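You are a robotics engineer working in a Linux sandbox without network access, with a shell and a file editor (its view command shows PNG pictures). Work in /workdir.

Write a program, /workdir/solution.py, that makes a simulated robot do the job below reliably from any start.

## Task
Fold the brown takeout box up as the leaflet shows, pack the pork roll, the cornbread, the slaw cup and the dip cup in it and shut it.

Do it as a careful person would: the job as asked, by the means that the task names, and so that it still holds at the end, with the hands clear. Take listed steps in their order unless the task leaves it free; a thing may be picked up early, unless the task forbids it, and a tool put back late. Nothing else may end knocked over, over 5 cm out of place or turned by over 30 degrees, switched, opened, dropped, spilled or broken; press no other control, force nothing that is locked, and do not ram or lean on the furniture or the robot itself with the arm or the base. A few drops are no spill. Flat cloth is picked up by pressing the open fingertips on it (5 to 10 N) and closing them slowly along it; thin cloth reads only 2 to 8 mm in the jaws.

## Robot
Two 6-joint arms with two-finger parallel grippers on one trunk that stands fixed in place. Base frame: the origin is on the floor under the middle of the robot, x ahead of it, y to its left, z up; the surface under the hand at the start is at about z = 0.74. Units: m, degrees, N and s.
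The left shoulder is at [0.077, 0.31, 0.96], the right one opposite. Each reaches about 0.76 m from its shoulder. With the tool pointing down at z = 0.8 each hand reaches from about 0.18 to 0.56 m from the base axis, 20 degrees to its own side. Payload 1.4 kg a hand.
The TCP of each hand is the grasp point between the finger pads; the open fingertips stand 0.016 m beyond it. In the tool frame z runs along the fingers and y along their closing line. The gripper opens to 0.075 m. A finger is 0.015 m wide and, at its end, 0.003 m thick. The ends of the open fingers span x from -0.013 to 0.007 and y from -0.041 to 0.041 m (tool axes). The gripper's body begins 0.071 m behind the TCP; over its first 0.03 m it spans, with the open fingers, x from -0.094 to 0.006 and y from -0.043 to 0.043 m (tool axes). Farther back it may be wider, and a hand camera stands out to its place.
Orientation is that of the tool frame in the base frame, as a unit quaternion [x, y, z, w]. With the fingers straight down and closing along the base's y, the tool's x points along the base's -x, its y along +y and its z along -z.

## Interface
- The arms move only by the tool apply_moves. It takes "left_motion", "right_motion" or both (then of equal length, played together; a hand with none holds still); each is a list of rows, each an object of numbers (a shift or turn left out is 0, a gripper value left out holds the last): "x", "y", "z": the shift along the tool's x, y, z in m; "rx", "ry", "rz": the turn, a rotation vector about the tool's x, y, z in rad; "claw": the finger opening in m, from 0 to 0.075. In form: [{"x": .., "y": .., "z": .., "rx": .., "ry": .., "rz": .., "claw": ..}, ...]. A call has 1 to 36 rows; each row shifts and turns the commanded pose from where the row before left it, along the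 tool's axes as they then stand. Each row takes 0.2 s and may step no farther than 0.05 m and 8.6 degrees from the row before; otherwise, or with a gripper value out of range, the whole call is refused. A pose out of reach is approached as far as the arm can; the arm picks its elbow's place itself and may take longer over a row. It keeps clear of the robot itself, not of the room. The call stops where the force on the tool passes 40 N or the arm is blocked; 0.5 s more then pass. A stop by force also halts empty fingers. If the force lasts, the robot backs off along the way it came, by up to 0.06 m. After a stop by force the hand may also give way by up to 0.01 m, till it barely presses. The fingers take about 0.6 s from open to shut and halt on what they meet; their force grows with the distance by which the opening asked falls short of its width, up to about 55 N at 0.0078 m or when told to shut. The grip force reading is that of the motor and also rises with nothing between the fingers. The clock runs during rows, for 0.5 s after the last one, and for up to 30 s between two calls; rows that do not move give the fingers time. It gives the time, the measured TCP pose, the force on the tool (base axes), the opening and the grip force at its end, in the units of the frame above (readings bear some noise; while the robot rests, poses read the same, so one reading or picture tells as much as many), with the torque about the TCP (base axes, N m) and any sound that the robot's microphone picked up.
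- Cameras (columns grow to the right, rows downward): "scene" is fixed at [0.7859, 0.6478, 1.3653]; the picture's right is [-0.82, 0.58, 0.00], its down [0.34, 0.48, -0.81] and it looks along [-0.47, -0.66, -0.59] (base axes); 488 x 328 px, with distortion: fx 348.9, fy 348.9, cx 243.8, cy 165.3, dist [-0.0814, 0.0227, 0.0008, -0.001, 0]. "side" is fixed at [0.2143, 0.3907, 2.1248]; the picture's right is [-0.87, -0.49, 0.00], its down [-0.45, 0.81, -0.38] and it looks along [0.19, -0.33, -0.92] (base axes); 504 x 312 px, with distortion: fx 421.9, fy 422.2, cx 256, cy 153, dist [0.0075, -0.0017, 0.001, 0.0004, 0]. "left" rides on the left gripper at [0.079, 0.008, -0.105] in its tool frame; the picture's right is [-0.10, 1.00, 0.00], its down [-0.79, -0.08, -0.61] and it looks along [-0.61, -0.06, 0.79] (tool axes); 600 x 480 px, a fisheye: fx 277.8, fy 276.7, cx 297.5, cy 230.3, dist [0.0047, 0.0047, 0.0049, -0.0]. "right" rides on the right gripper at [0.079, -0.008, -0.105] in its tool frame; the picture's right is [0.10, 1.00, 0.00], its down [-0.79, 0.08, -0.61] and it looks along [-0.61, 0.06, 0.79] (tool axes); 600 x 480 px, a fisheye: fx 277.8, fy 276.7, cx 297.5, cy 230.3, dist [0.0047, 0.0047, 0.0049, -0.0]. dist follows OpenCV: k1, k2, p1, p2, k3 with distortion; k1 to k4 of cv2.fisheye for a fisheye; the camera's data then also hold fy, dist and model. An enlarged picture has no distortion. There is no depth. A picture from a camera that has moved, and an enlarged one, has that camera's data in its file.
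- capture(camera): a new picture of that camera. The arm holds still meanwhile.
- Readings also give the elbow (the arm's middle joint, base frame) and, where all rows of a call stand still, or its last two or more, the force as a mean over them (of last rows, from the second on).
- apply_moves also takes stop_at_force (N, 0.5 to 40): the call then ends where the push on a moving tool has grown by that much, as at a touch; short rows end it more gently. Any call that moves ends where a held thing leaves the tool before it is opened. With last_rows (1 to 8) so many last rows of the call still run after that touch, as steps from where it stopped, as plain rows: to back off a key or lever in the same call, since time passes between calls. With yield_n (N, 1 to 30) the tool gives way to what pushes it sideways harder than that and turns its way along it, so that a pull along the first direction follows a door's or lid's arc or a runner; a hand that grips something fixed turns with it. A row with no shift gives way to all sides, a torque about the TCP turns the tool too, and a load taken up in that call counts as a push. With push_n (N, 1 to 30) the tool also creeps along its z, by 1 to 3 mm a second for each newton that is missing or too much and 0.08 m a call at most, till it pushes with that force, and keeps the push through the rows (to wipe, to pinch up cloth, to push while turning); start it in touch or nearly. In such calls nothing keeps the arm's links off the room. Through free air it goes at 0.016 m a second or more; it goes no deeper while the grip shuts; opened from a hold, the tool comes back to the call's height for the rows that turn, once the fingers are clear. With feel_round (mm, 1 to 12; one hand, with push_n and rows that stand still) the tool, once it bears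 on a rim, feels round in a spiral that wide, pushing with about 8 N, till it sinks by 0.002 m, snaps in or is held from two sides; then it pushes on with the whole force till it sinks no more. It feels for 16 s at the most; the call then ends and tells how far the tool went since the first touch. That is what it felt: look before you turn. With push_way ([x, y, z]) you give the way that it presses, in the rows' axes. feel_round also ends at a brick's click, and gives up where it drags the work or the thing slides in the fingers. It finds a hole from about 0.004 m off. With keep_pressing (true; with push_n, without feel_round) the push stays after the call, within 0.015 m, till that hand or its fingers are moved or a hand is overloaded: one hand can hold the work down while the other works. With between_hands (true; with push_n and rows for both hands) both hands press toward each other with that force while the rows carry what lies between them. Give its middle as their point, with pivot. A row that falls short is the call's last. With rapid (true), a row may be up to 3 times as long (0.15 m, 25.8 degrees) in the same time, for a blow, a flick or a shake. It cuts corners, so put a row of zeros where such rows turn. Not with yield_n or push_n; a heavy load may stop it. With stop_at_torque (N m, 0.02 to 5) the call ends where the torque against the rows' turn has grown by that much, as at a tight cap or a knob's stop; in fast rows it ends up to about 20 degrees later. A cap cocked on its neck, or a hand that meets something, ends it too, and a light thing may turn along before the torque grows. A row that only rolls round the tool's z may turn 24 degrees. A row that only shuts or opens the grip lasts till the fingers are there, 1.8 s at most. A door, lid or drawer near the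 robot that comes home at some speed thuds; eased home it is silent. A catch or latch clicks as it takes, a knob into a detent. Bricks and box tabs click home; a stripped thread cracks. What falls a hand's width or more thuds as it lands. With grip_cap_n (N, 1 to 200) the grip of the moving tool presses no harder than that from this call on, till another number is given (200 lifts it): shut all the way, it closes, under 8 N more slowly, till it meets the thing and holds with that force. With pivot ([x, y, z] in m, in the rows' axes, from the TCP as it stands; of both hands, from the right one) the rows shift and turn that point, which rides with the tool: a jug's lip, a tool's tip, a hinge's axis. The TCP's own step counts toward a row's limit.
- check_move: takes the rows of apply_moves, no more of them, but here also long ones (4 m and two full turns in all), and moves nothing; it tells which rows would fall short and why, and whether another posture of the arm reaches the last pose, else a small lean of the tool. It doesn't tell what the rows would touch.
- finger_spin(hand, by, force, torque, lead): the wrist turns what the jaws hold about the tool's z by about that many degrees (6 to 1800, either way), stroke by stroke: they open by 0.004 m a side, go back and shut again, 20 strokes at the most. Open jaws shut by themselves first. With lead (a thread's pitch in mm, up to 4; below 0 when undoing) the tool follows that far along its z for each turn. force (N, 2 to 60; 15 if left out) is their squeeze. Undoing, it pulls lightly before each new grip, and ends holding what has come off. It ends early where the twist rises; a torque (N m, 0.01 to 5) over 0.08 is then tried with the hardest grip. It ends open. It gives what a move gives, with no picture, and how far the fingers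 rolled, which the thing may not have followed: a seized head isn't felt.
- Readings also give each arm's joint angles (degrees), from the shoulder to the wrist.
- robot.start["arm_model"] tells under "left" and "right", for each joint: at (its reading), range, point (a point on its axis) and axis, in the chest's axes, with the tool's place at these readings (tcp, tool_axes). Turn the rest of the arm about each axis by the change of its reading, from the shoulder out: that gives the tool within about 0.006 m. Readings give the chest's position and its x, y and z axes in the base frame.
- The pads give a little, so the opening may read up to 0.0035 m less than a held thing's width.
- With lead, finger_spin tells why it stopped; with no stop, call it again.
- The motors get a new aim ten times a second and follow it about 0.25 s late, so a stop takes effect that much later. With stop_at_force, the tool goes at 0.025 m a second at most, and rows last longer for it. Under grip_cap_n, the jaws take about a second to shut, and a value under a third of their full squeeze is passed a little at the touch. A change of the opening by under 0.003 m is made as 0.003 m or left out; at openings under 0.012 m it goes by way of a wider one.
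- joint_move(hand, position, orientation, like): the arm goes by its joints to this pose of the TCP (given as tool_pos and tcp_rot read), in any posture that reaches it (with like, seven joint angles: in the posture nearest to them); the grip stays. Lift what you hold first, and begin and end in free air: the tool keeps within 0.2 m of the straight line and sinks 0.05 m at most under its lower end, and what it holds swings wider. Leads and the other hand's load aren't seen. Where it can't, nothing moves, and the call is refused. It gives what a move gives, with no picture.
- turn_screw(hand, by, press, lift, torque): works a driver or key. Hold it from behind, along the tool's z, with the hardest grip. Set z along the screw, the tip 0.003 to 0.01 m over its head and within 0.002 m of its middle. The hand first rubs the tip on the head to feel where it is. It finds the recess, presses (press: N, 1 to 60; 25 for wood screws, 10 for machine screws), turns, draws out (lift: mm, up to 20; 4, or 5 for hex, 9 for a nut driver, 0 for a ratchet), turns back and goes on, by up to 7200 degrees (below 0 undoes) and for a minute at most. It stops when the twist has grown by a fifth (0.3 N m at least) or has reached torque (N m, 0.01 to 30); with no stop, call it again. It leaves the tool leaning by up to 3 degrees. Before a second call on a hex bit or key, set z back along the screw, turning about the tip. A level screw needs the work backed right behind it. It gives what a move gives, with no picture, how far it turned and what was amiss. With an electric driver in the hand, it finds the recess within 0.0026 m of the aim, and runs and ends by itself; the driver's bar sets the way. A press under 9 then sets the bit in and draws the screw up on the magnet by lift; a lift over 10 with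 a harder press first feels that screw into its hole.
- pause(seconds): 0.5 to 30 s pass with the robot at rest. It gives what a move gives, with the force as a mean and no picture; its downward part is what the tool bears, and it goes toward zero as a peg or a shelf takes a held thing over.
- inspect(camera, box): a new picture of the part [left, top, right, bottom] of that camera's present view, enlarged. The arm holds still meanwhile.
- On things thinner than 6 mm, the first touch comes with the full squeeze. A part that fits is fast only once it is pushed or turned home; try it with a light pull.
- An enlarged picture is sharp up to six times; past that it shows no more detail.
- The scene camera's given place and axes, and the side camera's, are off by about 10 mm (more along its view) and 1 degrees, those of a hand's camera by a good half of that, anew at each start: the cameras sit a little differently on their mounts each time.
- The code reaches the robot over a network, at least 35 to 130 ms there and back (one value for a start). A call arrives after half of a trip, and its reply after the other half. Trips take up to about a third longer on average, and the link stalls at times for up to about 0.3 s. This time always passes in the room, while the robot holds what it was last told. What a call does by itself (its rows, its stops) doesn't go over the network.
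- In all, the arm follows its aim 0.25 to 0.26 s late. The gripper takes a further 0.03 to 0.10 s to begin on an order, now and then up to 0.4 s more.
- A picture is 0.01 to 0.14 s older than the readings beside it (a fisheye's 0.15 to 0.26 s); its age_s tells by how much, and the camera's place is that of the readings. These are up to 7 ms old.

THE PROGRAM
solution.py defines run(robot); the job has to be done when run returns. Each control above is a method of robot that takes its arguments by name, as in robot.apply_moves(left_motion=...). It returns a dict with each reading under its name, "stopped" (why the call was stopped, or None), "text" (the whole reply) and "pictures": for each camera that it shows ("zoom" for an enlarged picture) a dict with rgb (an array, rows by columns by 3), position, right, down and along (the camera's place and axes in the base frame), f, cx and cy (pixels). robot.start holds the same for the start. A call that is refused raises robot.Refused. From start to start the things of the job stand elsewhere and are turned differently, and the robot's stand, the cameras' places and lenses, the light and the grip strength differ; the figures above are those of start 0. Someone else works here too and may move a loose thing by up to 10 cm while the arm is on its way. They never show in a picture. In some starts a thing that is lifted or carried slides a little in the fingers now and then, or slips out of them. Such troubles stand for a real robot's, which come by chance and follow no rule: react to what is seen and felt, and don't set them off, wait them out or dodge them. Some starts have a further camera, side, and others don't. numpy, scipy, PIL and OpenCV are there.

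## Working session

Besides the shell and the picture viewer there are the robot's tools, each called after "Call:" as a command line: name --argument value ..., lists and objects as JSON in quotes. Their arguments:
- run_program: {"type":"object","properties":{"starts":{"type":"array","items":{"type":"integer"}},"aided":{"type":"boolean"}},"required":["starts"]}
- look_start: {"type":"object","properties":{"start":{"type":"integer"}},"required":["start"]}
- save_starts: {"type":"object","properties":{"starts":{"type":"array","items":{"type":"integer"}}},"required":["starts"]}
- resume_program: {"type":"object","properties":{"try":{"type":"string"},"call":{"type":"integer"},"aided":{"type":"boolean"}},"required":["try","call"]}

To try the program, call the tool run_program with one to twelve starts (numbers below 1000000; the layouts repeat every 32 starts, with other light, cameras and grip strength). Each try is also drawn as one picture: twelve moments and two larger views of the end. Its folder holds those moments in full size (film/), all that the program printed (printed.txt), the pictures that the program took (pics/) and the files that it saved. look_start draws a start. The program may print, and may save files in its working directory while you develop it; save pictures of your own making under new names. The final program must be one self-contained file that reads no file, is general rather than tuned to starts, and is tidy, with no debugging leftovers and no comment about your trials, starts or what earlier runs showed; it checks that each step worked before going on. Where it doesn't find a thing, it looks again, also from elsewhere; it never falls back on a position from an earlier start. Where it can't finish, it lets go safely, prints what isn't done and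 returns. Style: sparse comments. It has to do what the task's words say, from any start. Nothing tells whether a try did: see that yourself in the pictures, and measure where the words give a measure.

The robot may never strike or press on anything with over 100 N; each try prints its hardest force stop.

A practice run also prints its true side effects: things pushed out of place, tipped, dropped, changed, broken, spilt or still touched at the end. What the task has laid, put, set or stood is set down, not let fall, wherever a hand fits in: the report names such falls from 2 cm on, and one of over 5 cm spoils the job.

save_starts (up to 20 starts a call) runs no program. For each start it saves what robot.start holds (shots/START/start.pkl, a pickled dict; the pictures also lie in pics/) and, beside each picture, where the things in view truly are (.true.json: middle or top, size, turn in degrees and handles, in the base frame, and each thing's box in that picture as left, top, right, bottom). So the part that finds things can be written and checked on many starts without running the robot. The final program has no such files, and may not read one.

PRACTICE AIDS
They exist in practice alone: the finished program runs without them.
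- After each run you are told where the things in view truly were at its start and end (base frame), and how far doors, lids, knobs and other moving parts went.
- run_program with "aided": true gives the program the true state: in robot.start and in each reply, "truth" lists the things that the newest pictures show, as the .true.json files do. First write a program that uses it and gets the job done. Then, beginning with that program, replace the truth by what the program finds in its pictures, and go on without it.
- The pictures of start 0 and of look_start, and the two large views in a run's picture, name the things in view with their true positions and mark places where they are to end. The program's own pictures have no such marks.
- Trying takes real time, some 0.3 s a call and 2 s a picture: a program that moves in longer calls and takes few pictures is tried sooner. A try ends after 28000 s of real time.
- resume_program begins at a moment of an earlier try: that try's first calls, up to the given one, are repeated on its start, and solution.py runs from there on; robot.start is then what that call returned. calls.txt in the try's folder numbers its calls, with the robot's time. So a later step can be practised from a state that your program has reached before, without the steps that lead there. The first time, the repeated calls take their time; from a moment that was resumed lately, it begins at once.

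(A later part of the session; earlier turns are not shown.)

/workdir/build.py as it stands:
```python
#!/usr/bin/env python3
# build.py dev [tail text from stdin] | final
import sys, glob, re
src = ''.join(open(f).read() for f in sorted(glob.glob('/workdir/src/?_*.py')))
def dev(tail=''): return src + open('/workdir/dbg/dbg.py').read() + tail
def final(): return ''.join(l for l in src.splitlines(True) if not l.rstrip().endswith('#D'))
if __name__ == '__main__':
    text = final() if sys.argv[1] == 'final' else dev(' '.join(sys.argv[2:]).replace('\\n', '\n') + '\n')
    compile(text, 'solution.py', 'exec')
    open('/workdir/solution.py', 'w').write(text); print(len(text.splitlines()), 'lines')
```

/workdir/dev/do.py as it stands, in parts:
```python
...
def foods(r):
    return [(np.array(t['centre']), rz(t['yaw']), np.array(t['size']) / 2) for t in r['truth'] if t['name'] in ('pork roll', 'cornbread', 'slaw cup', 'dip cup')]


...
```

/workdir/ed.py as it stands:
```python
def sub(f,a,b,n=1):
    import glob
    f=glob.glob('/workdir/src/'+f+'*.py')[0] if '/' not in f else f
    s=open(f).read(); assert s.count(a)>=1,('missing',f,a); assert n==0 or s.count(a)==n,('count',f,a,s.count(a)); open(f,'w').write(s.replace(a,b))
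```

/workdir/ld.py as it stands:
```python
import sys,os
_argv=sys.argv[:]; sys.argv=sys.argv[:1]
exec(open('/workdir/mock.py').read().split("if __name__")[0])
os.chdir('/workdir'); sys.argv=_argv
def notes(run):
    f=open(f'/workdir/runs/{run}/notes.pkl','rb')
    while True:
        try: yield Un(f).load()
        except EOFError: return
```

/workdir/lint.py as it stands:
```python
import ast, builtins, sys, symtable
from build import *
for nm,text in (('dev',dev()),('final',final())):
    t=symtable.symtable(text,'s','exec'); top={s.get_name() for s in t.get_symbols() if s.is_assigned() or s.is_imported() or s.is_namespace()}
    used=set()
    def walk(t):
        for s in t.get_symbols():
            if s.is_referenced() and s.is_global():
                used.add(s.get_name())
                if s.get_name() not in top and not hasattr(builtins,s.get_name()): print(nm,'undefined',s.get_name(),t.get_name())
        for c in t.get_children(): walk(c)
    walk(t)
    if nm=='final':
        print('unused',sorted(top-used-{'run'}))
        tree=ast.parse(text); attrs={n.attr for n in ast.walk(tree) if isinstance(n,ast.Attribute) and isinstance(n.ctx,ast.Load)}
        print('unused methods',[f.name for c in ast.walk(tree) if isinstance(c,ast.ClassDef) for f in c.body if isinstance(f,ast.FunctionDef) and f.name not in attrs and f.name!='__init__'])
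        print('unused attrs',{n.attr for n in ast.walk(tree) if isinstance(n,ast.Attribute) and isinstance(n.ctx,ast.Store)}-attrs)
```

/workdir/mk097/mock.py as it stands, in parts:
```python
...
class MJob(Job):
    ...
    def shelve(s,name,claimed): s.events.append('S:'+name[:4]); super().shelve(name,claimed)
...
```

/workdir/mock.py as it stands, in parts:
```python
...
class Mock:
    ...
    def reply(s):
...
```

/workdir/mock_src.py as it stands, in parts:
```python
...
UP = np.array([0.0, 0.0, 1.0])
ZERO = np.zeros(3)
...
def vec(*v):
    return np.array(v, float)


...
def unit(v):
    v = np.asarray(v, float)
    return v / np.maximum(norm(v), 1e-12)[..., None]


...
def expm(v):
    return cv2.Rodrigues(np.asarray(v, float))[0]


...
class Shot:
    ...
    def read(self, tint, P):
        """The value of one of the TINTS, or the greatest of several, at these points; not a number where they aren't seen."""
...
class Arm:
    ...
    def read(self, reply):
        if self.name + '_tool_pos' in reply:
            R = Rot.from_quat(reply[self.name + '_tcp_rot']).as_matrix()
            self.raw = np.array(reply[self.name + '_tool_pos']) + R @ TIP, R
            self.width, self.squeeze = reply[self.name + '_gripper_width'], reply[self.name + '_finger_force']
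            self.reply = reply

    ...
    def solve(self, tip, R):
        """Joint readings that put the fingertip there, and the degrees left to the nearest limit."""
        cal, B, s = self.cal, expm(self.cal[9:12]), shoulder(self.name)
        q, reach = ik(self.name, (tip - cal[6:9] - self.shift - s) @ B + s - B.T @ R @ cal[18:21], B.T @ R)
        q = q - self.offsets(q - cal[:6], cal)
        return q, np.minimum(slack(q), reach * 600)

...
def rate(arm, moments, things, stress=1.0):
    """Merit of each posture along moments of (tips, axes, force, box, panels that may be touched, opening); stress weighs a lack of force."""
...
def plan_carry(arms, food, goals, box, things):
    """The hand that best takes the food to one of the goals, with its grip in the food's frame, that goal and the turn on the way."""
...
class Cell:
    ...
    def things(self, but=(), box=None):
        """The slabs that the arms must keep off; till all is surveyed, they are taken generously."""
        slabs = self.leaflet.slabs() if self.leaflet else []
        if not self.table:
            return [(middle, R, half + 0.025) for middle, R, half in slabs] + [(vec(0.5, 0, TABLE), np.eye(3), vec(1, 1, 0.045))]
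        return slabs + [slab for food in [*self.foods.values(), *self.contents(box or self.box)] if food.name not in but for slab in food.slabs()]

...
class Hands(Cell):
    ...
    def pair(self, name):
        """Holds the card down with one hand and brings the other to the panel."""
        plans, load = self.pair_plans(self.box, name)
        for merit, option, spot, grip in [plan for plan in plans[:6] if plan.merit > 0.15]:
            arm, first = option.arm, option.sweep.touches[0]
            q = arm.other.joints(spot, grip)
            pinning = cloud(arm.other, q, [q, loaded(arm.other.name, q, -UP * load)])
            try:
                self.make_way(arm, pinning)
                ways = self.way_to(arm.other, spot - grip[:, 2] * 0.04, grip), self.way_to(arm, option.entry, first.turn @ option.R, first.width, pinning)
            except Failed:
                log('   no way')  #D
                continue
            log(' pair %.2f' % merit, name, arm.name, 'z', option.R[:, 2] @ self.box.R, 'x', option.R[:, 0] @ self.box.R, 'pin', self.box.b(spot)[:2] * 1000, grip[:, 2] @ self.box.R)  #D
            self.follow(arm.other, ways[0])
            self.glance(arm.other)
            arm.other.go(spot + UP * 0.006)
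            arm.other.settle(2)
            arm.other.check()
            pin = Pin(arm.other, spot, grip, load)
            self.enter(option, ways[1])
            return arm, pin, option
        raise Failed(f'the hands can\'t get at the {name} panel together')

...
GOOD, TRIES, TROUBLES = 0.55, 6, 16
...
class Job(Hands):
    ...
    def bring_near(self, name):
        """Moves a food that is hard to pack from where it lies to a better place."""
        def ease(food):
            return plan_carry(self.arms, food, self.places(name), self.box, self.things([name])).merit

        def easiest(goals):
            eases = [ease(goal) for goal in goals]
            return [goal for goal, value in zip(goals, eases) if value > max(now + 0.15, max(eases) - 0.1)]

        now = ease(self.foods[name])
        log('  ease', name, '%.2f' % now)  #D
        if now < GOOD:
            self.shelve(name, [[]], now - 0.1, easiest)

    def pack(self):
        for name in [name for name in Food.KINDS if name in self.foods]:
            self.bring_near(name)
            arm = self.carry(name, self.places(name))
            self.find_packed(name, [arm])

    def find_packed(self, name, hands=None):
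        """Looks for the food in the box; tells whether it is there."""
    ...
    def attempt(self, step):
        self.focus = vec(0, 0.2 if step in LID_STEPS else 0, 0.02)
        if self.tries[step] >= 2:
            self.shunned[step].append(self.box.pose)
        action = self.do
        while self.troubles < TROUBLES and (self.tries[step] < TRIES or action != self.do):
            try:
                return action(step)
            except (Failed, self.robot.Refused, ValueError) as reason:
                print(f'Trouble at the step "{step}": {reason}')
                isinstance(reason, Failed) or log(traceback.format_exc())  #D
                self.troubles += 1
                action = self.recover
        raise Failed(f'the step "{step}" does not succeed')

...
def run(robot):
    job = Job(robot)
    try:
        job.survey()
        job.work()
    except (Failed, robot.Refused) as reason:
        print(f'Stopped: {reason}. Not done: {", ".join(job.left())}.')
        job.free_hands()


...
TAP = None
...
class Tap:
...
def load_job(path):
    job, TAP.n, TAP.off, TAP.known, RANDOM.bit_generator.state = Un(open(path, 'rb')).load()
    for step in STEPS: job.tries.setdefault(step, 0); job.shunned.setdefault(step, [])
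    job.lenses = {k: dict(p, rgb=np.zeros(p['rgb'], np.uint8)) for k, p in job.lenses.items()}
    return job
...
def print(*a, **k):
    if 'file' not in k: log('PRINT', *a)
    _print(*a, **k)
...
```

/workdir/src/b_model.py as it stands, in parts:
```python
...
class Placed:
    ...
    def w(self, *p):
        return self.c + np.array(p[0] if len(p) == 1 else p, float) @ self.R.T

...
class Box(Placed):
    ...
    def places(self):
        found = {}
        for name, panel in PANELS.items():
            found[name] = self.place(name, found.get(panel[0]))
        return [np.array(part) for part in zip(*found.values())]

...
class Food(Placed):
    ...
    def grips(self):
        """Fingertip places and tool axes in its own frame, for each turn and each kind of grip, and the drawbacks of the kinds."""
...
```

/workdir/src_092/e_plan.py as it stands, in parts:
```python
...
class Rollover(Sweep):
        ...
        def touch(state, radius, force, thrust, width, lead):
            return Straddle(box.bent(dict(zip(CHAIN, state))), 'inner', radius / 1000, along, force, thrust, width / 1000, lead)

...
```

```bash
cd /workdir && python3 - <<'EOF'
from ed import sub
sub('e', """        self.force = M @ vec(-thrust, 0, force)
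        self.turn = expm(unit(np.cross(UP, self.away)) * np.radians(lead))
""", """        self.force, self.onward = M @ vec(-thrust, 0, force), M[:, 2] if thrust > 1 and not lead else -self.away
        self.turn = expm(unit(np.cross(UP, self.away)) * np.radians(lead))
""")
sub('e', """        self.away, self.barred = -unit(self.force), self.inward if press > 4 * push else -UP * (push > press)
""", """        self.onward, self.away, self.barred = unit(self.force), -unit(self.force), self.inward if press > 4 * push else -UP * (push > press)
""")
sub('g', "extra *= max(0, touch.away @ before.away) ** 2", "extra *= max(0, touch.onward @ before.onward) ** 2")
sub('g', "touch.force - touch.away * extra", "touch.force + touch.onward * extra")
sub('g', "lag = -error @ touch.away\n", "lag = error @ touch.onward\n")
sub('g', "if lag < -0.012 and touch.thrust > 4:", "if error @ touch.away > 0.012 and touch.thrust > 4:")
sub('g', "if -0.008 < lag < 0.0025:", "if -0.008 < lag < 0.0025 + touch.thrust / 3000:")
sub('e', "score = score - 2 * lag - 20 * np.maximum(0, lag - 0.08)", "score = score - 2 * lag - 20 * np.maximum(0, lag - 0.08) - np.maximum(0, 0.78 + Rs[:, 2, 2])")
EOF
sed -n 462,575p runs/098_start60/log.txt | cut -c1-170 | grep -v -E "glance|leg |fit "; grep -n "def find_foods" -B42 -A28 src/f_cell.py
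```

```text
== pack (try 1) call 825 t 1198 cpu 217 [346. -34.5 150.2]
 ease pork roll 0.83
 carry 0.83 pork roll left [4.1 0. 11.4] [0.4 0. -0.9] [319.6 -80.5 150.2] 17
 FOOD 831 pork roll err None None not there
 FOOD 838 pork roll err [1.5 -1.7 -1.1] 0.90 356 
PRINT Trouble at the step "pack": the hands can't get at the pork roll
 !! 839 joint_move 
 !! 840 joint_move 
 LOOK 847 True err [1.7 2.7 0.7] front=91/90 top=81/? inner=102/? near=89/? nbe=88/85 nfe=90/90 far=90/? fbe=91/88 ffe=90/? 
 FOOD 851 cornbread err [1.2 -1.8 -0.4] 0.77 317 
 FOOD 851 slaw cup err [1.3 -1.3 0. ] 0.78 132 
 FOOD 851 dip cup err [-0.3 -1.1 0. ] 0.88 280 
 FOOD 851 pork roll err [2.2 -0.3 -0.6] 0.62 186 
== pack (try 2) call 851 t 1224 cpu 222 [346.4 -33.4 150.2]
 ease pork roll -inf
 shelf pork roll () 1 6 -0.16
 shelf pork roll ['cornbread'] 1 6 -0.16
 shelf pork roll ['slaw cup'] 1 6 0.93
 shelf slaw cup () 1 6 0.84
 carry 0.84 slaw cup left [-0. -5.9 12. ] [-0. -0.6 -0.8] [530. -75. 120.] -45
 FOOD 859 slaw cup err [1.3 0.6 0. ] 0.92 74 
 seen [-3. 1.4 0. ] 0.0
 shut 54.6 6.8 [4.8 -1.1 2.5] <494 229 760 106 t0>
 down 54.6 [0.3 -2.5 -0.6] <538 -72 760 60 t0>
 shelf pork roll () 1 6 0.95
 carry 0.95 pork roll left [1. 0. 11.4] [0.1 0. -1. ] [455. 120. -47.1] 0
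 FOOD 878 pork roll err [2.5 -0.6 -0. ] 1.00 91 
 seen [0.9 1.1 0. ] 1.0
 shut 44.2 4.2 [-1.1 0.4 -1.6] <540 270 759 134 t0>
 down 44.2 [-3.3 3.5 -2.2] <461 128 759 133 t0>
 carry 0.87 pork roll left [3.1 0. 11.4] [0.3 0. -1. ] [320.1 -79.4 150.2] 17
 FOOD 896 pork roll err [0.4 0.8 -0.1] 1.00 91 
 seen [-4.8 2.6 0. ] 0.0
 shut 44.0 4.1 [2. -0.7 -0.8] <461 128 759 133 t0>
 down 44.0 [0.9 -0.4 -0.6] <330 -75 762 150 t0>
 FOOD 914 pork roll err [1.4 1.9 -0.4] 0.98 158 
 packed pork roll [-0.3 51.4 -180.6]
 ease cornbread -0.13
 shelf cornbread () 1 6 0.82
 carry 0.82 cornbread left [4.5 0. 12. ] [0.7 0. -0.7] [485. 90. -15.8] 0
 FOOD 922 cornbread err [-0.4 -0.7 -0.2] 0.85 111 
 seen [1.3 -0.8 0. ] -0.4
 shut 44.5 3.4 [2.3 0.3 1.1] <693 171 757 -16 t0>
 down 44.699999999999996 [3.9 -1.4 2.7] <498 93 757 -16 t0>
 carry 0.92 cornbread left [1. 0. 10.2] [0.1 0. -1. ] [309.8 17.5 150.2] -14
 FOOD 941 cornbread err [0.9 1.8 -0.1] 0.91 79 
 seen [2.6 -1.3 0. ] -0.3
 shut 43.5 4.2 [1.9 1.5 0.9] <498 95 757 -16 t0>
 down 43.7 [-4. 3.2 2.4] <316 25 760 -30 t0>
 FOOD 960 cornbread err [1.1 2.4 -0.1] 0.84 86 
 packed cornbread [62.4 -27.3 -180.3]
 ease slaw cup 0.84
 carry 0.84 slaw cup right [-0.8 -3. 12. ] [-0.1 -0.3 -1. ] [408.8 -39.2 150.2] 0
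 FOOD 967 slaw cup err [4.4 -2.6 0. ] 0.92 72 
 seen [1.1 -4.8 0. ] 0.0
 shut 53.699999999999996 6.1 [-2.1 -0.3 -5.6] <537 -72 760 60 t0>
 down 53.699999999999996 [1.2 -1. -3. ] <418 -31 768 60 t1>
 FOOD 985 slaw cup err None None WRONG 
PRINT Trouble at the step "pack": the slaw cup is not to be seen in the box
 !! 986 joint_move 
 !! 987 joint_move 
 LOOK 993 True err [1.1 2.3 0.6] front=90/90 top=81/? inner=102/98 near=89/90 nbe=88/? nfe=90/90 far=90/? fbe=91/88 ffe=90/90 
 FOOD 997 slaw cup err None None WRONG 
 FOOD 1001 slaw cup err [-0.3 -0.9 0. ] 0.48 243 
 packed slaw cup [-54.4 -22.8 -150.2]
 FOOD 1001 dip cup err [0.3 -1.6 0. ] 0.91 288 
== pack (try 3) call 1001 t 1410 cpu 243 [345.9 -33.8 150.2]
 try pack [430. 70. 142.8] cost 1.94 merit 1.05
 haul 1.00 left 1 [345.9 -33.8 150.2] [430. 70. 142.8]
 wall front 8.8 29.9 <357 -29 150> front=90 top=82 inner=98 near=90 nbe=85 nfe=90 far=90 fbe=88 ffe=90
 left [-1.1 0.9 -2.9] <441 73 143> front=90 top=82 inner=99 near=90 nbe=85 nfe=90 far=90 fbe=88 ffe=90
 LOOK 1021 True err [1. 1.6 0.4] front=90/90 top=81/? inner=102/98 near=89/90 nbe=88/? nfe=90/90 far=90/90 fbe=91/88 ffe=90/? 
 ease dip cup -inf
 shelf dip cup () 1 3 -inf
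PRINT Trouble at the step "pack": the hands can't get at the dip cup
 !! 1022 joint_move 
 !! 1023 joint_move 
 LOOK 1027 True err [1.2 1.3 0.4] front=90/90 top=81/? inner=102/98 near=90/90 nbe=88/? nfe=90/90 far=90/90 fbe=91/88 ffe=90/? 
 FOOD 1031 dip cup err [-0.9 -0.8 0. ] 0.94 224 
== pack (try 4) call 1031 t 1441 cpu 249 [430.9 68.2 143. ]
 try pack [410. 30. 143.] cost 2.00 merit 1.38
 haul 1.00 left 1 [430.9 68.2 143. ] [410. 30. 143.]
 wall front 9.0 25.1 <441 74 143> front=90 top=82 inner=99 near=90 nbe=85 nfe=90 far=90 fbe=88 ffe=90
 left [-1.2 0.7 -2. ] <421 37 143> front=90 top=82 inner=99 near=90 nbe=85 nfe=90 far=90 fbe=88 ffe=90
 LOOK 1050 True err [1.1 1.6 0.6] front=89/90 top=81/? inner=102/98 near=89/90 nbe=88/85 nfe=90/90 far=90/90 fbe=91/88 ffe=90/? 
 ease dip cup 0.67
 carry 0.67 dip cup right [3.6 0. 11.5] [0.6 0. -0.8] [423.2 55.7 143.1] -37
 FOOD 1057 dip cup err [0.6 0.2 0. ] 0.97 114 
 seen [1.3 3.1 0. ] 0.0
 shut 49.099999999999994 5.3 [-0.4 0.3 -0.8] <662 -125 756 -10 t0>
133-                        continue
134-                    shot = self.shot(arm.name, ROUGH)
135-                    pictures[arm].append(shot.lens)
136-                    if refine(self.box, [shot], REACHES, ZERO)[0] >= 45:
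137-                        views[arm].append((arm.q, self.box.b(shot.eye), self.box.R.T @ shot.R))
138-            if min(map(len, views.values())) >= 4:
139-                calibrate(self.arms, self.box, views, tips, self.lenses)
140-                tips = {arm: self.fingertips(arm, pictures[arm]) for arm in self.arms}
141-                note('views', views={a.name: views[a] for a in views}, tips={a.name: tips[a] for a in tips}, box=self.box.pose)  #D
142-                misfit = calibrate(self.arms, self.box, views, tips, self.lenses)
143-                log('   misfit %.2f' % misfit, [len(v) for v in views.values()], self.box.pose * [1000, 1000, 1], *[a.cal / CAL_SIGMA for a in self.arms])  #D
144-                if misfit < 2 and all(len(views[arm]) >= 6 and tips[arm] for arm in self.arms):
145-                    return
146-        raise Failed('the hands\' cameras have seen too little of the blank')
147-
148-    def survey(self):
149-        """Brings the cameras and the arms into one frame and finds all things in it."""
150-        self.find_things()
151-        self.calibrate()
152-        self.watch()
153-        for name in self.fixed:
154-            shot = self.shot(name, ROUGH, self.around(0.04))
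155-            count = refine(self.box, [shot], REACHES, ZERO)[0]
156-            log('   fixed', name, count, (shot.eye - self.fixed[name][0]) * 1000, np.degrees(logm(shot.R @ self.fixed[name][1].T)))  #D
157-            self.fixed[name] = (shot.eye, shot.R) if count > 50 else None
158-        self.fixed = {name: pose for name, pose in self.fixed.items() if pose}
159-        shots = [self.shot(name) for name in [*self.fixed, *SIDE]]
160-        locate(self.leaflet, shots, (0.03, 0.03, 5), (0.02, 0.012, 0.008), 1000)
161-        table = find_table(shots[:len(self.fixed)] or shots, self.box)
162-        self.find_foods(Food.KINDS, self.box.w(0, -0.36, 0), 0.36)
163-        table.bear(np.concatenate([self.box.w(PANELS['base'][3]), [self.leaflet.c]] + [food.balls()[0] for food in self.foods.values()]))
164-        self.table = table
165-
166-    def spot(self, name, shots, near, spread, floor=TABLE):
167-        """Looks for one food in the pictures."""
168-        others = [slab for food in [*self.foods.values(), *self.contents(self.box)] if food.name != name for slab in food.slabs()]
169-        others += self.leaflet.slabs() + (self.box.shape() if name == 'pork roll' and floor == TABLE else [])
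170-        found = find_food(name, [shot.without(others) for shot in shots], near, spread, self.box.slabs(), floor)
171-        note('food', name=name, shots=shots, near=near, spread=spread, others=others, floor=floor, found=found, box=self.box, leaflet=self.leaflet)  #D
172-        found = judge_food(self, name, found, near, spread, floor)  #D
173-        return found
174-
175:    def find_foods(self, names, near, spread):
176-        """Finds the foods on the table round that place, else further off."""
177-        names = sorted(names, key=lambda name: name == 'pork roll')
178-        for shift, wider in ((ZERO, 0), (vec(0, 0.15, 0), 0.1), (vec(0.1, -0.15, 0), 0.2), (vec(-0.1, 0, 0), 0.3)):
179-            self.watch(target=near + shift)
180-            shots = self.shots(near + hor(np.arange(0, 360, 45)) * (spread + wider))
181-            for name in list(names):
182-                self.foods.pop(name, None)
183-                found = self.spot(name, shots, near, spread + wider)
184-                if found:
185-                    self.foods[name] = found
186-                    names.remove(name)
187-            if not names:
188-                return
189-        raise Failed(f'the {names[0]} is not to be seen')
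190-
191-    def look(self, turned=(), spread=0.0, hands=None):
192-        """Fits the box to new pictures: its pose within the spread, and the hinges that may have turned far."""
193-        if not hands:
194-            self.watch()
195-        shots = [shot.without(self.things()) for shot in self.shots(self.around(spread + 0.02), hands)]
196-        note('look', shots=shots, box=self.box, turned=turned, spread=spread, things=self.things(), still=bool(hands))  #D
197-        seen = any(fit_box(self.box, shots, turned, within, () if hands else WALLS + ('front', 'inner', 'back', 'lid') + TUCKS) for within in (spread, 0.13))
198-        seen = judge(self, seen)  #D
199-        if not seen:
200-            raise Failed('the box is not to be made out')
201-
202-    def glance(self, arm):
203-        """Checks from close by that the box is where it was, and takes up the arm's small error."""
```

```bash
cd /workdir && grep -n "def grips" -B14 -A26 src/b_model.py; cat > t35.py <<'EOF'
exec(open('ld.py').read())
m=Mock(28); TAP=Tap(m)
for ck in 1001,1031:
    job=m.job=load_job(f'/workdir/runs/098_start60/ck_{ck}.pkl')
    f=job.foods['dip cup']; print(ck, f.pose*[1000,1000,1], job.box.pose*[1000,1000,1], job.leaflet.pose*[1000,1000,1] if hasattr(job.leaflet,'pose') else job.leaflet.c)
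    tips,Rs,flaws=f.grips()
    for arm in job.arms:
        P,Q=f.w(tips).reshape(-1,3),(f.R@Rs).reshape(-1,3,3)
        for th in (job.things(['dip cup']),[]):
            s=rate(arm,[(P+UP*z,Q,ZERO,job.box,(),f.wide) for z in (0,0.025,0.05)],th)
            print(arm.name,len(th),s.max(),(s>0.3).sum(), arm.solve(P,Q)[1].max())
    print(plan_carry(job.arms,f,job.places('dip cup'),job.box,job.things(['dip cup'])).merit)
EOF
python3 t35.py
```

```text
206-        super().__init__(x, y, yaw)
207-
208-    def slabs(self):
209-        middle, half = self.c + UP * self.size[2] / 2, self.size / 2
210-        return [(middle, rz(a), half * [0.98, 0.55, 1]) for a in (0, 60, 120)] if self.round else [(middle, self.R, half)]
211-
212-    def balls(self):
213-        spots = self.w(np.outer((-0.037, 0, 0.037) if self.long else (0,), (1, 0, 0)) + UP * 0.02)
214-        return spots, np.full(len(spots), self.size[1] / 2 + 0.005 * (not self.round))
215-
216-    def turns(self):
217-        """Turns after which it looks the same."""
218-        return np.arange(0, 360, 15 if self.round else 180 if self.long else 90)
219-
220:    def grips(self):
221-        """Fingertip places and tool axes in its own frame, for each turn and each kind of grip, and the drawbacks of the kinds."""
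222-        alongs = (0, -0.02, 0.02, -0.04, 0.04) if self.long else (0, -0.004, -0.008) if self.round else (0, -0.012, -0.022)
223-        askew = vec((0, 0), (-10, 0), (10, 0), (0, -18), (0, 18), (-10, 18), (10, -18))[:1 if self.round else 3 if self.long else 7]
224-        pitch, kind, along = combos(np.r_[-30:49:6, 51.0, 54, 57], range(len(askew)), alongs)
225-        side, skew = askew[kind].T
226-        Rs = rz(skew) @ rx(side) @ ry(-pitch) @ frame(-UP, vec(-1, 0, 0))
227-        low = np.maximum(0.008 + lowest(Rs, self.size[1] + 0.012), np.minimum(0.033 - Rs[:, 2] @ LENS, self.size[2] * 0.6))
228-        depth = np.clip(self.size[2] * 0.55 - low, 0.004, 0.01)
229-        tips = hor(skew) * along[:, None] + np.outer(np.maximum(low, self.size[2] * 0.3), UP) + Rs[..., 2] * [1, 1, 0] * depth[:, None]
230-        flaws = np.abs(pitch) / 250 + np.hypot(side / 22, skew / 45) + np.abs(along) * (15 if self.long else 30)
231-        return tips @ rz(-self.turns()), rz(self.turns())[:, None] @ Rs, flaws
232-
233-    def corners(self):
234-        """Corners of its coloured part: the whole of it, or the pork roll's label."""
235-        x, y, top = self.size * [0.5, 0.5, 1]
236-        if self.round:
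237-            return np.concatenate([hor(np.arange(0, 360, 15)) * x * r + UP * z for r, z in ((1, top - 0.001), (1, top - 0.003), (0.8, 0))])
238-        ends = [(0.0255, 0.0105, top)] if self.long else [(x - a, y - b, z) for z in (0.002, top - 0.002) for a, b in ((0.003, 0.0005), (0.0005, 0.003))]
239-        return np.array([(i * a, j * b, z) for a, b, z in ends for i in (1, -1) for j in (1, -1)])
240-
241-    def marks(self, eye, gap):
242-        P = self.w(self.corners())
243-        Q = (P - eye) @ frame(P.mean(0) - eye, vec(1, 0.3, 0))
244-        Q = np.float32(Q[:, :2] / Q[:, 2:] * norm(eye - self.c) * 1000)
245-        hull = cv2.convexHull(Q, returnPoints=False)[:, 0]
246-        hull = np.r_[hull, hull[0]]
1001 [ 650. -135.   -0.] [345.9 -33.8 150.2] [ 472.5 -433.2 -133.4]
right 7 1.0 69 62.95263510006638
right 0 1.0 100 62.95263510006638
left 7 -83.33333333333333 0 -4.1547282265471
left 0 -83.33333333333333 0 -4.1547282265471
0.6586874058961854
1031 [ 650. -135.   -0.] [430.9  68.2 143. ] [ 472.5 -433.2 -133.4]
right 7 1.0 69 62.95263510006638
right 0 1.0 100 62.95263510006638
left 7 -83.33333333333333 0 -4.1547282265471
left 0 -83.33333333333333 0 -4.1547282265471
-inf
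```

```bash
cd /workdir && python3 - <<'EOF'
from ed import sub
sub('h', """        if now < GOOD:
            self.shelve(name, [[]], now - 0.1, easiest)
""", """        if now < GOOD and not self.shelve(name, [[]], now - 0.1, easiest) and now < 0.2:
            self.shelve(name, [[]], 0.2)
""")
sub('h', """            self.find_packed(name, [arm])

""", """            self.tries['pack'] = 1
            self.find_packed(name, [arm])

""")
sub('h', """                except Failed:
                    continue
""", """                except (Failed, self.robot.Refused):
                    continue
""")
sub('h', "except (Failed, self.robot.Refused, ValueError) as reason:", "except (Failed, self.robot.Refused, ValueError, IndexError) as reason:")
sub('h', "    except (Failed, robot.Refused) as reason:\n        print(f'Stopped", "    except Exception as reason:\n        print(f'Stopped")
sub('d', "self.width, self.squeeze = reply[self.name + '_gripper_width'], reply[self.name + '_finger_force']\n            self.reply = reply", "self.width, self.reply = reply[self.name + '_gripper_width'], reply\n            self.squeeze = reply[self.name + '_finger_force']  #D")
EOF
python3 lint.py; timeout 100 python3 mock.py 19 2>&1 | tail -3; ./build.py dev "OVERRIDE = False\nTRIES = 4\nTROUBLES = 10\nHALT = lambda job, step: TAP.t > 2200"; rm -rf src_100; cp -r src src_100
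```

```text
unused ['name', 'rim_of', 'sides_of']
unused methods []
unused attrs set()
2958 lines
```

```bash
cd /workdir && grep -E "^==|Trouble|Error" /tmp/mock/19/log.txt | tail -8; pkill -f mock.py
```

```text
== far back ear (try 1) call 174 t 278 cpu 69 [390. -130. -204.]
== near back ear (try 1) call 194 t 308 cpu 74 [390. -130. -204.]
== inner (try 1) call 223 t 356 cpu 81 [410. -130. -164.]
== top (try 1) call 254 t 402 cpu 84 [410. -130. -164.]
== top (try 2) call 254 t 402 cpu 85 [410. -130. -164.]
== pack (try 1) call 275 t 433 cpu 86 [410. -130. -164.]
== far wing (try 1) call 328 t 516 cpu 90 [370. 10. -188.]
== near wing (try 1) call 364 t 580 cpu 95 [370. 10. -188.]
```

Call:
run_program --starts '[77,80,89,71,74,70,93,65,68,72,86,83]' --aided true

```text
start 77: the program ran to its end; ended at 2088 s after 1409 calls; force stops 1, the hardest at 40 N; side effects: none; picture: runs/100_start77/film.png
truly, at the start (base frame, m): brown takeout box middle [0.377, -0.191, 0.741], turned 163.0 degrees; pork roll middle [0.382, 0.208, 0.759], turned -75.0 degrees; brown takeout box inside top [0.376, -0.193, 0.743], turned 163.0 degrees; cornbread middle [0.304, 0.086, 0.757], turned -40.0 degrees; slaw cup middle [0.593, 0.108, 0.76], turned -60.0 degrees; dip cup middle [0.645, 0.248, 0.756], turned 37.0 degrees; brown takeout box right side middle [0.254, -0.153, 0.741], turned to 0.0 degrees (shut 90.0, open 0.0); brown takeout box right front ear middle [0.289, -0.041, 0.741], turned to -0.0 degrees (shut 90.0, open 0.0); brown takeout box front wall middle [0.412, -0.078, 0.741], turned to -0.0 degrees (shut 90.0, open 0.0); brown takeout box wall top middle [0.421, -0.05, 0.741], turned to -0.0 degrees (shut 90.0, open 0.0);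 brown takeout box inner wall middle [0.429, -0.022, 0.741], turned to -0.0 degrees (shut 90.0, open 0.0); brown takeout box right back ear middle [0.22, -0.266, 0.741], turned to 0.0 degrees (shut 90.0, open 0.0); brown takeout box back wall middle [0.342, -0.304, 0.741], turned to -0.0 degrees (shut 90.0, open 0.0); brown takeout box left side middle [0.499, -0.229, 0.741], turned to 0.0 degrees (shut 90.0, open 0.0); brown takeout box left front ear middle [0.534, -0.117, 0.741], turned to -0.0 degrees (shut 90.0, open 0.0); brown takeout box left back ear middle [0.464, -0.342, 0.741], turned to 0.0 degrees (shut 90.0, open 0.0)
truly, at the end (base frame, m): brown takeout box middle [0.397, 0.068, 0.741], turned 164.0 degrees; pork roll middle [0.382, 0.014, 0.762], turned -17.0 degrees; brown takeout box inside top [0.396, 0.067, 0.743], turned 164.0 degrees; cornbread middle [0.352, 0.11, 0.76], turned -21.0 degrees; slaw cup middle [0.452, 0.077, 0.763], turned -76.0 degrees; brown takeout box wall top middle [0.422, 0.153, 0.795], turned to 80.3 degrees (shut 90.0, open 0.0); brown takeout box right front ear middle [0.352, 0.173, 0.768], turned to 89.6 degrees (shut 90.0, open 0.0); brown takeout box front wall middle [0.422, 0.156, 0.768], turned to 89.5 degrees (shut 90.0, open 0.0); brown takeout box inner wall middle [0.42, 0.15, 0.77], turned to 98.8 degrees (shut 90.0, open 0.0); brown takeout box lid flap middle [0.419, 0.145, 0.766], turned to 85.4 degrees (shut 90.0, open 0.0); brown takeout box right side middle [0.299, 0.097, 0.768], turned to 89.7 degrees (shut 90.0, open 0.0); brown takeout box right lid wing middle [0.304, 0.091, 0.77], turned to 94.4 degrees (shut 90.0, open 0.0); brown takeout box lid middle [0.395, 0.061, 0.791], turned to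 94.4 degrees (shut 90.0, open 0.0); brown takeout box left front ear middle [0.491, 0.133, 0.768], turned to 89.6 degrees (shut 90.0, open 0.0); brown takeout box right back ear middle [0.303, 0.003, 0.768], turned to 89.5 degrees (shut 90.0, open 0.0); brown takeout box back wall middle [0.371, -0.021, 0.768], turned to 87.8 degrees (shut 90.0, open 0.0)
truly, parts that move: brown takeout box right side turns from 90 (shut) to 0 (open) degrees: 0 at the start, 0 to 153.1 on the way, 89.7 at the end; brown takeout box right front ear turns from 90 (shut) to 0 (open) degrees: -0 at the start, -50.7 to 159.1 on the way, 89.6 at the end; brown takeout box front wall turns from 90 (shut) to 0 (open) degrees: -0 at the start, -1.5 to 90.8 on the way, 89.5 at the end; brown takeout box wall top turns from 90 (shut) to 0 (open) degrees: -0 at the start, -1.3 to 98.1 on the way, 80.3 at the end; brown takeout box inner wall turns from 90 (shut) to 0 (open) degrees: -0 at the start, -0.3 to 108 on the way, 98.8 at the end; brown takeout box right back ear turns from 90 (shut) to 0 (open) degrees: 0 at the start, -50.6 to 159.3 on the way, 89.5 at the end; brown takeout box back wall turns from 90 (shut) to 0 (open) degrees: -0 at the start, -0.3 to 90.5 on the way, 87.8 at the end; brown takeout box left side turns from 90 (shut) to 0 (open) degrees: 0 at the start, 0 to 153.4 on the way, 89.7 at the end
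Trouble at the step "near": the right arm was held up (stopped in row 3 (right hand): the force on the tool passed its limit at 40 N (the readings are from after the stop); the commanded pose is now the measured one)
Trouble at the step "far": the left arm was held up (out of reach)

start 80: the program ran to its end; ended at 949 s after 669 calls; force stops 0; side effects: none; picture: runs/100_start80/film.png
truly, at the start (base frame, m): brown takeout box middle [0.454, 0.038, 0.741], turned 131.0 degrees; pork roll middle [0.736, 0.022, 0.759], turned 160.0 degrees; brown takeout box inside top [0.453, 0.037, 0.743], turned 131.0 degrees; cornbread middle [0.736, 0.209, 0.757], turned 130.0 degrees; slaw cup middle [0.679, 0.36, 0.76], turned -25.0 degrees; dip cup middle [0.606, 0.253, 0.756], turned -51.0 degrees; brown takeout box right side middle [0.37, 0.135, 0.741], turned to 0.0 degrees (shut 90.0, open 0.0); brown takeout box right front ear middle [0.46, 0.211, 0.741], turned to -0.0 degrees (shut 90.0, open 0.0); brown takeout box right back ear middle [0.281, 0.058, 0.741], turned to 0.0 degrees (shut 90.0, open 0.0); brown takeout box left lid wing middle [0.352, -0.204, 0.741], turned to 0.0 degrees (shut 90.0, open 0.0); brown takeout box front wall middle [0.544, 0.115, 0.741], turned to -0.0 degrees (shut 90.0, open 0.0); brown takeout box lid flap middle [0.196, -0.183, 0.741], turned to 0.0 degrees (shut 90.0, open 0.0); brown takeout box wall top middle [0.566, 0.134, 0.741], turned to -0.0 degrees (shut 90.0, open 0.0); brown takeout box right lid wing middle [0.199, -0.026, 0.741], turned to 0.0 degrees (shut 90.0, open 0.0); brown takeout box back wall middle [0.364, -0.039, 0.741], turned to -0.0 degrees (shut 90.0, open 0.0);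 leaflet middle [0.593, -0.278, 0.873], turned -131.0 degrees
truly, at the end (base frame, m): brown takeout box middle [0.435, 0.029, 0.741], turned 135.0 degrees; pork roll middle [0.736, 0.022, 0.759], turned 160.0 degrees; brown takeout box inside top [0.433, 0.028, 0.743], turned 135.0 degrees; cornbread middle [0.736, 0.209, 0.757], turned 130.0 degrees; slaw cup middle [0.679, 0.36, 0.76], turned -25.0 degrees; dip cup middle [0.606, 0.253, 0.756], turned -51.0 degrees; brown takeout box left lid wing middle [0.352, -0.22, 0.742], turned to 0.4 degrees (shut 90.0, open 0.0); brown takeout box lid middle [0.271, -0.134, 0.741], turned to -0.0 degrees (shut 90.0, open 0.0); brown takeout box left back ear middle [0.422, -0.085, 0.768], turned to 87.3 degrees (shut 90.0, open 0.0); brown takeout box lid flap middle [0.194, -0.211, 0.742], turned to 0.0 degrees (shut 90.0, open 0.0); brown takeout box back wall middle [0.351, -0.054, 0.741], turned to 0.0 degrees (shut 90.0, open 0.0); brown takeout box right front ear middle [0.446, 0.143, 0.768], turned to 89.6 degrees (shut 90.0, open 0.0); brown takeout box right side middle [0.363, 0.101, 0.768], turned to 90.4 degrees (shut 90.0, open 0.0); brown takeout box wall top middle [0.497, 0.092, 0.795], turned to 81.1 degrees (shut 90.0, open 0.0); brown takeout box inner wall middle [0.494, 0.089, 0.769], turned to 98.0 degrees (shut 90.0, open 0.0); brown takeout box front wall middle [0.499, 0.094, 0.768], turned to 89.5 degrees (shut 90.0, open 0.0)
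truly, parts that move: brown takeout box right side turns from 90 (shut) to 0 (open) degrees: 0 at the start, 0 to 159.9 on the way, 90.4 at the end; brown takeout box right front ear turns from 90 (shut) to 0 (open) degrees: -0 at the start, -74.1 to 157 on the way, 89.6 at the end; brown takeout box right back ear turns from 90 (shut) to 0 (open) degrees: 0 at the start, -74.1 to 166.6 on the way, 91.2 at the end; brown takeout box left lid wing turns from 90 (shut) to 0 (open) degrees: 0 at the start, 0 to 0.4 on the way, 0.4 at the end; brown takeout box front wall turns from 90 (shut) to 0 (open) degrees: -0 at the start, -0.2 to 90.6 on the way, 89.5 at the end; brown takeout box lid flap turns from 90 (shut) to 0 (open) degrees: 0 at the start, 0 to 0 on the way, 0 at the end; brown takeout box wall top turns from 90 (shut) to 0 (open) degrees: -0 at the start, -0 to 97.6 on the way, 81.1 at the end; brown takeout box right lid wing turns from 90 (shut) to 0 (open) degrees: 0 at the start, 0 to 0.2 on the way, 0.2 at the end
Trouble at the step "pack": the hands can't get at the pork roll
Trouble at the step "pack": the hands can't get at the pork roll
Trouble at the step "pack": the hands can't get at the pork roll
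Trouble at the step "pack": the hands can't get at the pork roll
Stopped: the step "pack" does not succeed. Not done: pack, far wing, near wing, flap, back, shut.

start 89: the program ran to its end; ended at 1706 s after 1160 calls; force stops 1, the hardest at 40 N; side effects: none; picture: runs/100_start89/film.png
truly, at the start (base frame, m): brown takeout box middle [0.354, -0.152, 0.741], turned 136.0 degrees; pork roll middle [0.588, 0.029, 0.759], turned -153.0 degrees; brown takeout box inside top [0.353, -0.154, 0.743], turned 136.0 degrees; cornbread middle [0.704, -0.009, 0.757], turned -147.0 degrees; slaw cup middle [0.469, 0.094, 0.76], turned -2.0 degrees; dip cup middle [0.674, 0.139, 0.756], turned 165.0 degrees; brown takeout box back wall middle [0.271, -0.237, 0.741], turned to -0.0 degrees (shut 90.0, open 0.0); brown takeout box right side middle [0.262, -0.063, 0.741], turned to 0.0 degrees (shut 90.0, open 0.0); brown takeout box right back ear middle [0.18, -0.147, 0.741], turned to 0.0 degrees (shut 90.0, open 0.0); brown takeout box front wall middle [0.437, -0.068, 0.741], turned to -0.0 degrees (shut 90.0, open 0.0); brown takeout box left side middle [0.446, -0.242, 0.741], turned to 0.0 degrees (shut 90.0, open 0.0); brown takeout box right front ear middle [0.345, 0.021, 0.741], turned to -0.0 degrees (shut 90.0, open 0.0); brown takeout box left back ear middle [0.363, -0.326, 0.741], turned to 0.0 degrees (shut 90.0, open 0.0); brown takeout box wall top middle [0.458, -0.047, 0.741], turned to -0.0 degrees (shut 90.0, open 0.0); brown takeout box lid middle [0.192, -0.318, 0.741], turned to 0.0 degrees (shut 90.0, open 0.0); brown takeout box right lid wing middle [0.106, -0.238, 0.741], turned to 0.0 degrees (shut 90.0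, open 0.0)
truly, at the end (base frame, m): brown takeout box middle [0.44, -0.007, 0.741], turned 174.0 degrees; pork roll middle [0.431, -0.067, 0.762], turned 174.0 degrees; cornbread middle [0.497, 0.005, 0.76], turned -96.0 degrees; dip cup middle [0.436, 0.015, 0.759], turned 174.0 degrees; brown takeout box back wall middle [0.431, -0.099, 0.768], turned to 87.8 degrees (shut 90.0, open 0.0); brown takeout box right back ear middle [0.359, -0.088, 0.768], turned to 89.5 degrees (shut 90.0, open 0.0); brown takeout box left back ear middle [0.503, -0.102, 0.768], turned to 89.6 degrees (shut 90.0, open 0.0); brown takeout box wall top middle [0.448, 0.081, 0.795], turned to 79.2 degrees (shut 90.0, open 0.0); brown takeout box lid middle [0.439, -0.014, 0.791], turned to 94.4 degrees (shut 90.0, open 0.0); brown takeout box front wall middle [0.449, 0.084, 0.768], turned to 89.6 degrees (shut 90.0, open 0.0); brown takeout box inner wall middle [0.448, 0.077, 0.77], turned to 99.9 degrees (shut 90.0, open 0.0); brown takeout box lid flap middle [0.448, 0.073, 0.766], turned to 85.4 degrees (shut 90.0, open 0.0); brown takeout box right lid wing middle [0.344, -0.002, 0.77], turned to 92.7 degrees (shut 90.0, open 0.0); brown takeout box left lid wing middle [0.535, -0.021, 0.77], turned to 92.0 degrees (shut 90.0, open 0.0); brown takeout box right side middle [0.339, 0.003, 0.768], turned to 89.7 degrees (shut 90.0, open 0.0); brown takeout box left side middle [0.541, -0.017, 0.768], turned to 89.7 degrees (shut 90.0, open 0.0)
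truly, parts that move: brown takeout box back wall turns from 90 (shut) to 0 (open) degrees: -0 at the start, -0.4 to 90.5 on the way, 87.8 at the end; brown takeout box right side turns from 90 (shut) to 0 (open) degrees: 0 at the start, 0 to 154.6 on the way, 89.7 at the end; brown takeout box right back ear turns from 90 (shut) to 0 (open) degrees: 0 at the start, -55.1 to 147.5 on the way, 89.5 at the end; brown takeout box front wall turns from 90 (shut) to 0 (open) degrees: -0 at the start, -0.7 to 90.7 on the way, 89.6 at the end; brown takeout box left side turns from 90 (shut) to 0 (open) degrees: 0 at the start, 0 to 152.9 on the way, 89.7 at the end; brown takeout box right front ear turns from 90 (shut) to 0 (open) degrees: -0 at the start, -55.1 to 168.4 on the way, 89.6 at the end; brown takeout box left back ear turns from 90 (shut) to 0 (open) degrees: 0 at the start, -49.3 to 155.1 on the way, 89.6 at the end; brown takeout box wall top turns from 90 (shut) to 0 (open) degrees: -0 at the start, -0 to 98.2 on the way, 79.2 at the end
Trouble at the step "near wing": the left arm was held up (stopped in row 2 (left hand): the arm was blocked (hand on something outside); the commanded pose is now the measured one)
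Trouble at the step "near wing": the left arm was held up (stopped in row 2 (left hand): the arm was blocked (hand on something outside); the commanded pose is now the measured one)

start 71: the program ran to its end; ended at 1818 s after 1341 calls; force stops 0; side effects: none; picture: runs/100_start71/film.png
truly, at the start (base frame, m): brown takeout box middle [0.324, -0.173, 0.741], turned 143.0 degrees; pork roll middle [0.688, -0.054, 0.759], turned -154.0 degrees; brown takeout box inside top [0.323, -0.175, 0.743], turned 143.0 degrees; cornbread middle [0.564, 0.089, 0.757], turned 116.0 degrees; slaw cup middle [0.557, -0.166, 0.76], turned 140.0 degrees; dip cup middle [0.543, -0.003, 0.756], turned 26.0 degrees; brown takeout box back wall middle [0.253, -0.268, 0.741], turned to -0.0 degrees (shut 90.0, open 0.0); brown takeout box left side middle [0.427, -0.25, 0.741], turned to 0.0 degrees (shut 90.0, open 0.0); brown takeout box left back ear middle [0.356, -0.344, 0.741], turned to 0.0 degrees (shut 90.0, open 0.0); brown takeout box right side middle [0.221, -0.097, 0.741], turned to 0.0 degrees (shut 90.0, open 0.0); brown takeout box front wall middle [0.395, -0.079, 0.741], turned to -0.0 degrees (shut 90.0, open 0.0); brown takeout box right back ear middle [0.151, -0.191, 0.741], turned to 0.0 degrees (shut 90.0, open 0.0); brown takeout box left front ear middle [0.497, -0.156, 0.741], turned to -0.0 degrees (shut 90.0, open 0.0); brown takeout box wall top middle [0.413, -0.055, 0.741], turned to -0.0 degrees (shut 90.0, open 0.0); brown takeout box lid middle [0.186, -0.359, 0.741], turned to 0.0 degrees (shut 90.0, open 0.0); brown takeout box inner wall middle [0.43, -0.031, 0.741], turned to -0.0 degrees (shut 90.0, open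 0.0)
truly, at the end (base frame, m): brown takeout box middle [0.416, -0.055, 0.741], turned 160.0 degrees; pork roll middle [0.399, -0.11, 0.762], turned -21.0 degrees; brown takeout box inside top [0.415, -0.057, 0.743], turned 160.0 degrees; cornbread middle [0.369, -0.013, 0.76], turned 68.0 degrees; slaw cup middle [0.478, -0.053, 0.763], turned -164.0 degrees; dip cup middle [0.424, -0.034, 0.759], turned 49.0 degrees; brown takeout box back wall middle [0.384, -0.142, 0.768], turned to 87.8 degrees (shut 90.0, open 0.0); brown takeout box right back ear middle [0.318, -0.114, 0.768], turned to 89.5 degrees (shut 90.0, open 0.0); brown takeout box left back ear middle [0.454, -0.163, 0.768], turned to 89.5 degrees (shut 90.0, open 0.0); brown takeout box right front ear middle [0.378, 0.052, 0.768], turned to 89.6 degrees (shut 90.0, open 0.0); brown takeout box wall top middle [0.446, 0.028, 0.795], turned to 80.2 degrees (shut 90.0, open 0.0); brown takeout box right side middle [0.32, -0.021, 0.768], turned to 90.1 degrees (shut 90.0, open 0.0); brown takeout box right lid wing middle [0.324, -0.027, 0.77], turned to 93.0 degrees (shut 90.0, open 0.0); brown takeout box lid middle [0.413, -0.062, 0.791], turned to 94.4 degrees (shut 90.0, open 0.0); brown takeout box inner wall middle [0.444, 0.024, 0.77], turned to 98.9 degrees (shut 90.0, open 0.0); brown takeout box front wall middle [0.447, 0.031, 0.768], turned to 89.6 degrees (shut 90.0, open 0.0)
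truly, parts that move: brown takeout box back wall turns from 90 (shut) to 0 (open) degrees: -0 at the start, -0.7 to 90.5 on the way, 87.8 at the end; brown takeout box left side turns from 90 (shut) to 0 (open) degrees: 0 at the start, 0 to 160.4 on the way, 89.7 at the end; brown takeout box left back ear turns from 90 (shut) to 0 (open) degrees: 0 at the start, -75.6 to 153.4 on the way, 89.5 at the end; brown takeout box right side turns from 90 (shut) to 0 (open) degrees: 0 at the start, 0 to 159.5 on the way, 90.1 at the end; brown takeout box front wall turns from 90 (shut) to 0 (open) degrees: -0 at the start, -1 to 90.7 on the way, 89.6 at the end; brown takeout box right back ear turns from 90 (shut) to 0 (open) degrees: 0 at the start, -72.5 to 155.4 on the way, 89.5 at the end; brown takeout box left front ear turns from 90 (shut) to 0 (open) degrees: -0 at the start, -75.7 to 157.2 on the way, 89.6 at the end; brown takeout box wall top turns from 90 (shut) to 0 (open) degrees: -0 at the start, -0.4 to 98.2 on the way, 80.2 at the end
Trouble at the step "near front ear": the near front ear panel is stuck
Trouble at the step "inner": the inner panel stays flat

start 74: the program ran to its end; ended at 1845 s after 1230 calls; force stops 0; side effects: none; picture: runs/100_start74/film.png
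truly, at the start (base frame, m): brown takeout box middle [0.312, -0.218, 0.741], turned 149.0 degrees; pork roll middle [0.624, 0.074, 0.759], turned -140.0 degrees; brown takeout box inside top [0.311, -0.22, 0.743], turned 149.0 degrees; cornbread middle [0.643, -0.043, 0.757], turned -152.0 degrees; slaw cup middle [0.523, -0.024, 0.76], turned 13.0 degrees; dip cup middle [0.43, 0.037, 0.756], turned -69.0 degrees; brown takeout box right side middle [0.201, -0.153, 0.741], turned to 0.0 degrees (shut 90.0, open 0.0); brown takeout box front wall middle [0.372, -0.117, 0.741], turned to -0.0 degrees (shut 90.0, open 0.0); brown takeout box back wall middle [0.251, -0.32, 0.741], turned to -0.0 degrees (shut 90.0, open 0.0); brown takeout box right front ear middle [0.262, -0.052, 0.741], turned to -0.0 degrees (shut 90.0, open 0.0); brown takeout box right back ear middle [0.142, -0.254, 0.741], turned to 0.0 degrees (shut 90.0, open 0.0); brown takeout box wall top middle [0.387, -0.091, 0.741], turned to -0.0 degrees (shut 90.0, open 0.0); brown takeout box left side middle [0.422, -0.284, 0.741], turned to 0.0 degrees (shut 90.0, open 0.0); brown takeout box inner wall middle [0.402, -0.066, 0.741], turned to -0.0 degrees (shut 90.0, open 0.0); brown takeout box left front ear middle [0.482, -0.183, 0.741], turned to -0.0 degrees (shut 90.0, open 0.0); brown takeout box left back ear middle [0.362, -0.385, 0.741], turned to 0.0 degrees (shut 90.0, open 0.0)
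truly, at the end (base frame, m): brown takeout box middle [0.478, 0.048, 0.741], turned 166.0 degrees; pork roll middle [0.466, -0.012, 0.762], turned 166.0 degrees; brown takeout box inside top [0.478, 0.046, 0.743], turned 166.0 degrees; cornbread middle [0.536, 0.052, 0.76], turned -103.0 degrees; slaw cup middle [0.425, 0.083, 0.763], turned 43.0 degrees; dip cup middle [0.48, 0.066, 0.759], turned -37.0 degrees; brown takeout box right back ear middle [0.387, -0.021, 0.768], turned to 89.5 degrees (shut 90.0, open 0.0); brown takeout box right front ear middle [0.429, 0.151, 0.768], turned to 89.6 degrees (shut 90.0, open 0.0); brown takeout box wall top middle [0.499, 0.134, 0.795], turned to 81.2 degrees (shut 90.0, open 0.0); brown takeout box back wall middle [0.456, -0.042, 0.768], turned to 87.8 degrees (shut 90.0, open 0.0); brown takeout box front wall middle [0.5, 0.137, 0.768], turned to 89.5 degrees (shut 90.0, open 0.0); brown takeout box inner wall middle [0.498, 0.13, 0.769], turned to 98.0 degrees (shut 90.0, open 0.0); brown takeout box lid flap middle [0.497, 0.125, 0.766], turned to 85.3 degrees (shut 90.0, open 0.0); brown takeout box left back ear middle [0.528, -0.056, 0.768], turned to 89.6 degrees (shut 90.0, open 0.0); brown takeout box right side middle [0.38, 0.072, 0.768], turned to 89.9 degrees (shut 90.0, open 0.0); brown takeout box right lid wing middle [0.384, 0.066, 0.77], turned to 93.3 degrees (shut 90.0, open 0.0)
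truly, parts that move: brown takeout box right side turns from 90 (shut) to 0 (open) degrees: 0 at the start, 0 to 154.6 on the way, 89.9 at the end; brown takeout box front wall turns from 90 (shut) to 0 (open) degrees: -0 at the start, -0.8 to 90.9 on the way, 89.5 at the end; brown takeout box back wall turns from 90 (shut) to 0 (open) degrees: -0 at the start, -0.7 to 90.5 on the way, 87.8 at the end; brown takeout box right front ear turns from 90 (shut) to 0 (open) degrees: -0 at the start, -55.8 to 166.4 on the way, 89.6 at the end; brown takeout box right back ear turns from 90 (shut) to 0 (open) degrees: 0 at the start, -55.8 to 159.2 on the way, 89.5 at the end; brown takeout box wall top turns from 90 (shut) to 0 (open) degrees: -0 at the start, -0 to 98.3 on the way, 81.2 at the end; brown takeout box left side turns from 90 (shut) to 0 (open) degrees: 0 at the start, 0 to 152.6 on the way, 89.7 at the end; brown takeout box inner wall turns from 90 (shut) to 0 (open) degrees: -0 at the start, -0 to 109.5 on the way, 98 at the end

start 70: the program ran to its end; ended at 1687 s after 1198 calls; force stops 0; side effects: none; picture: runs/100_start70/film.png
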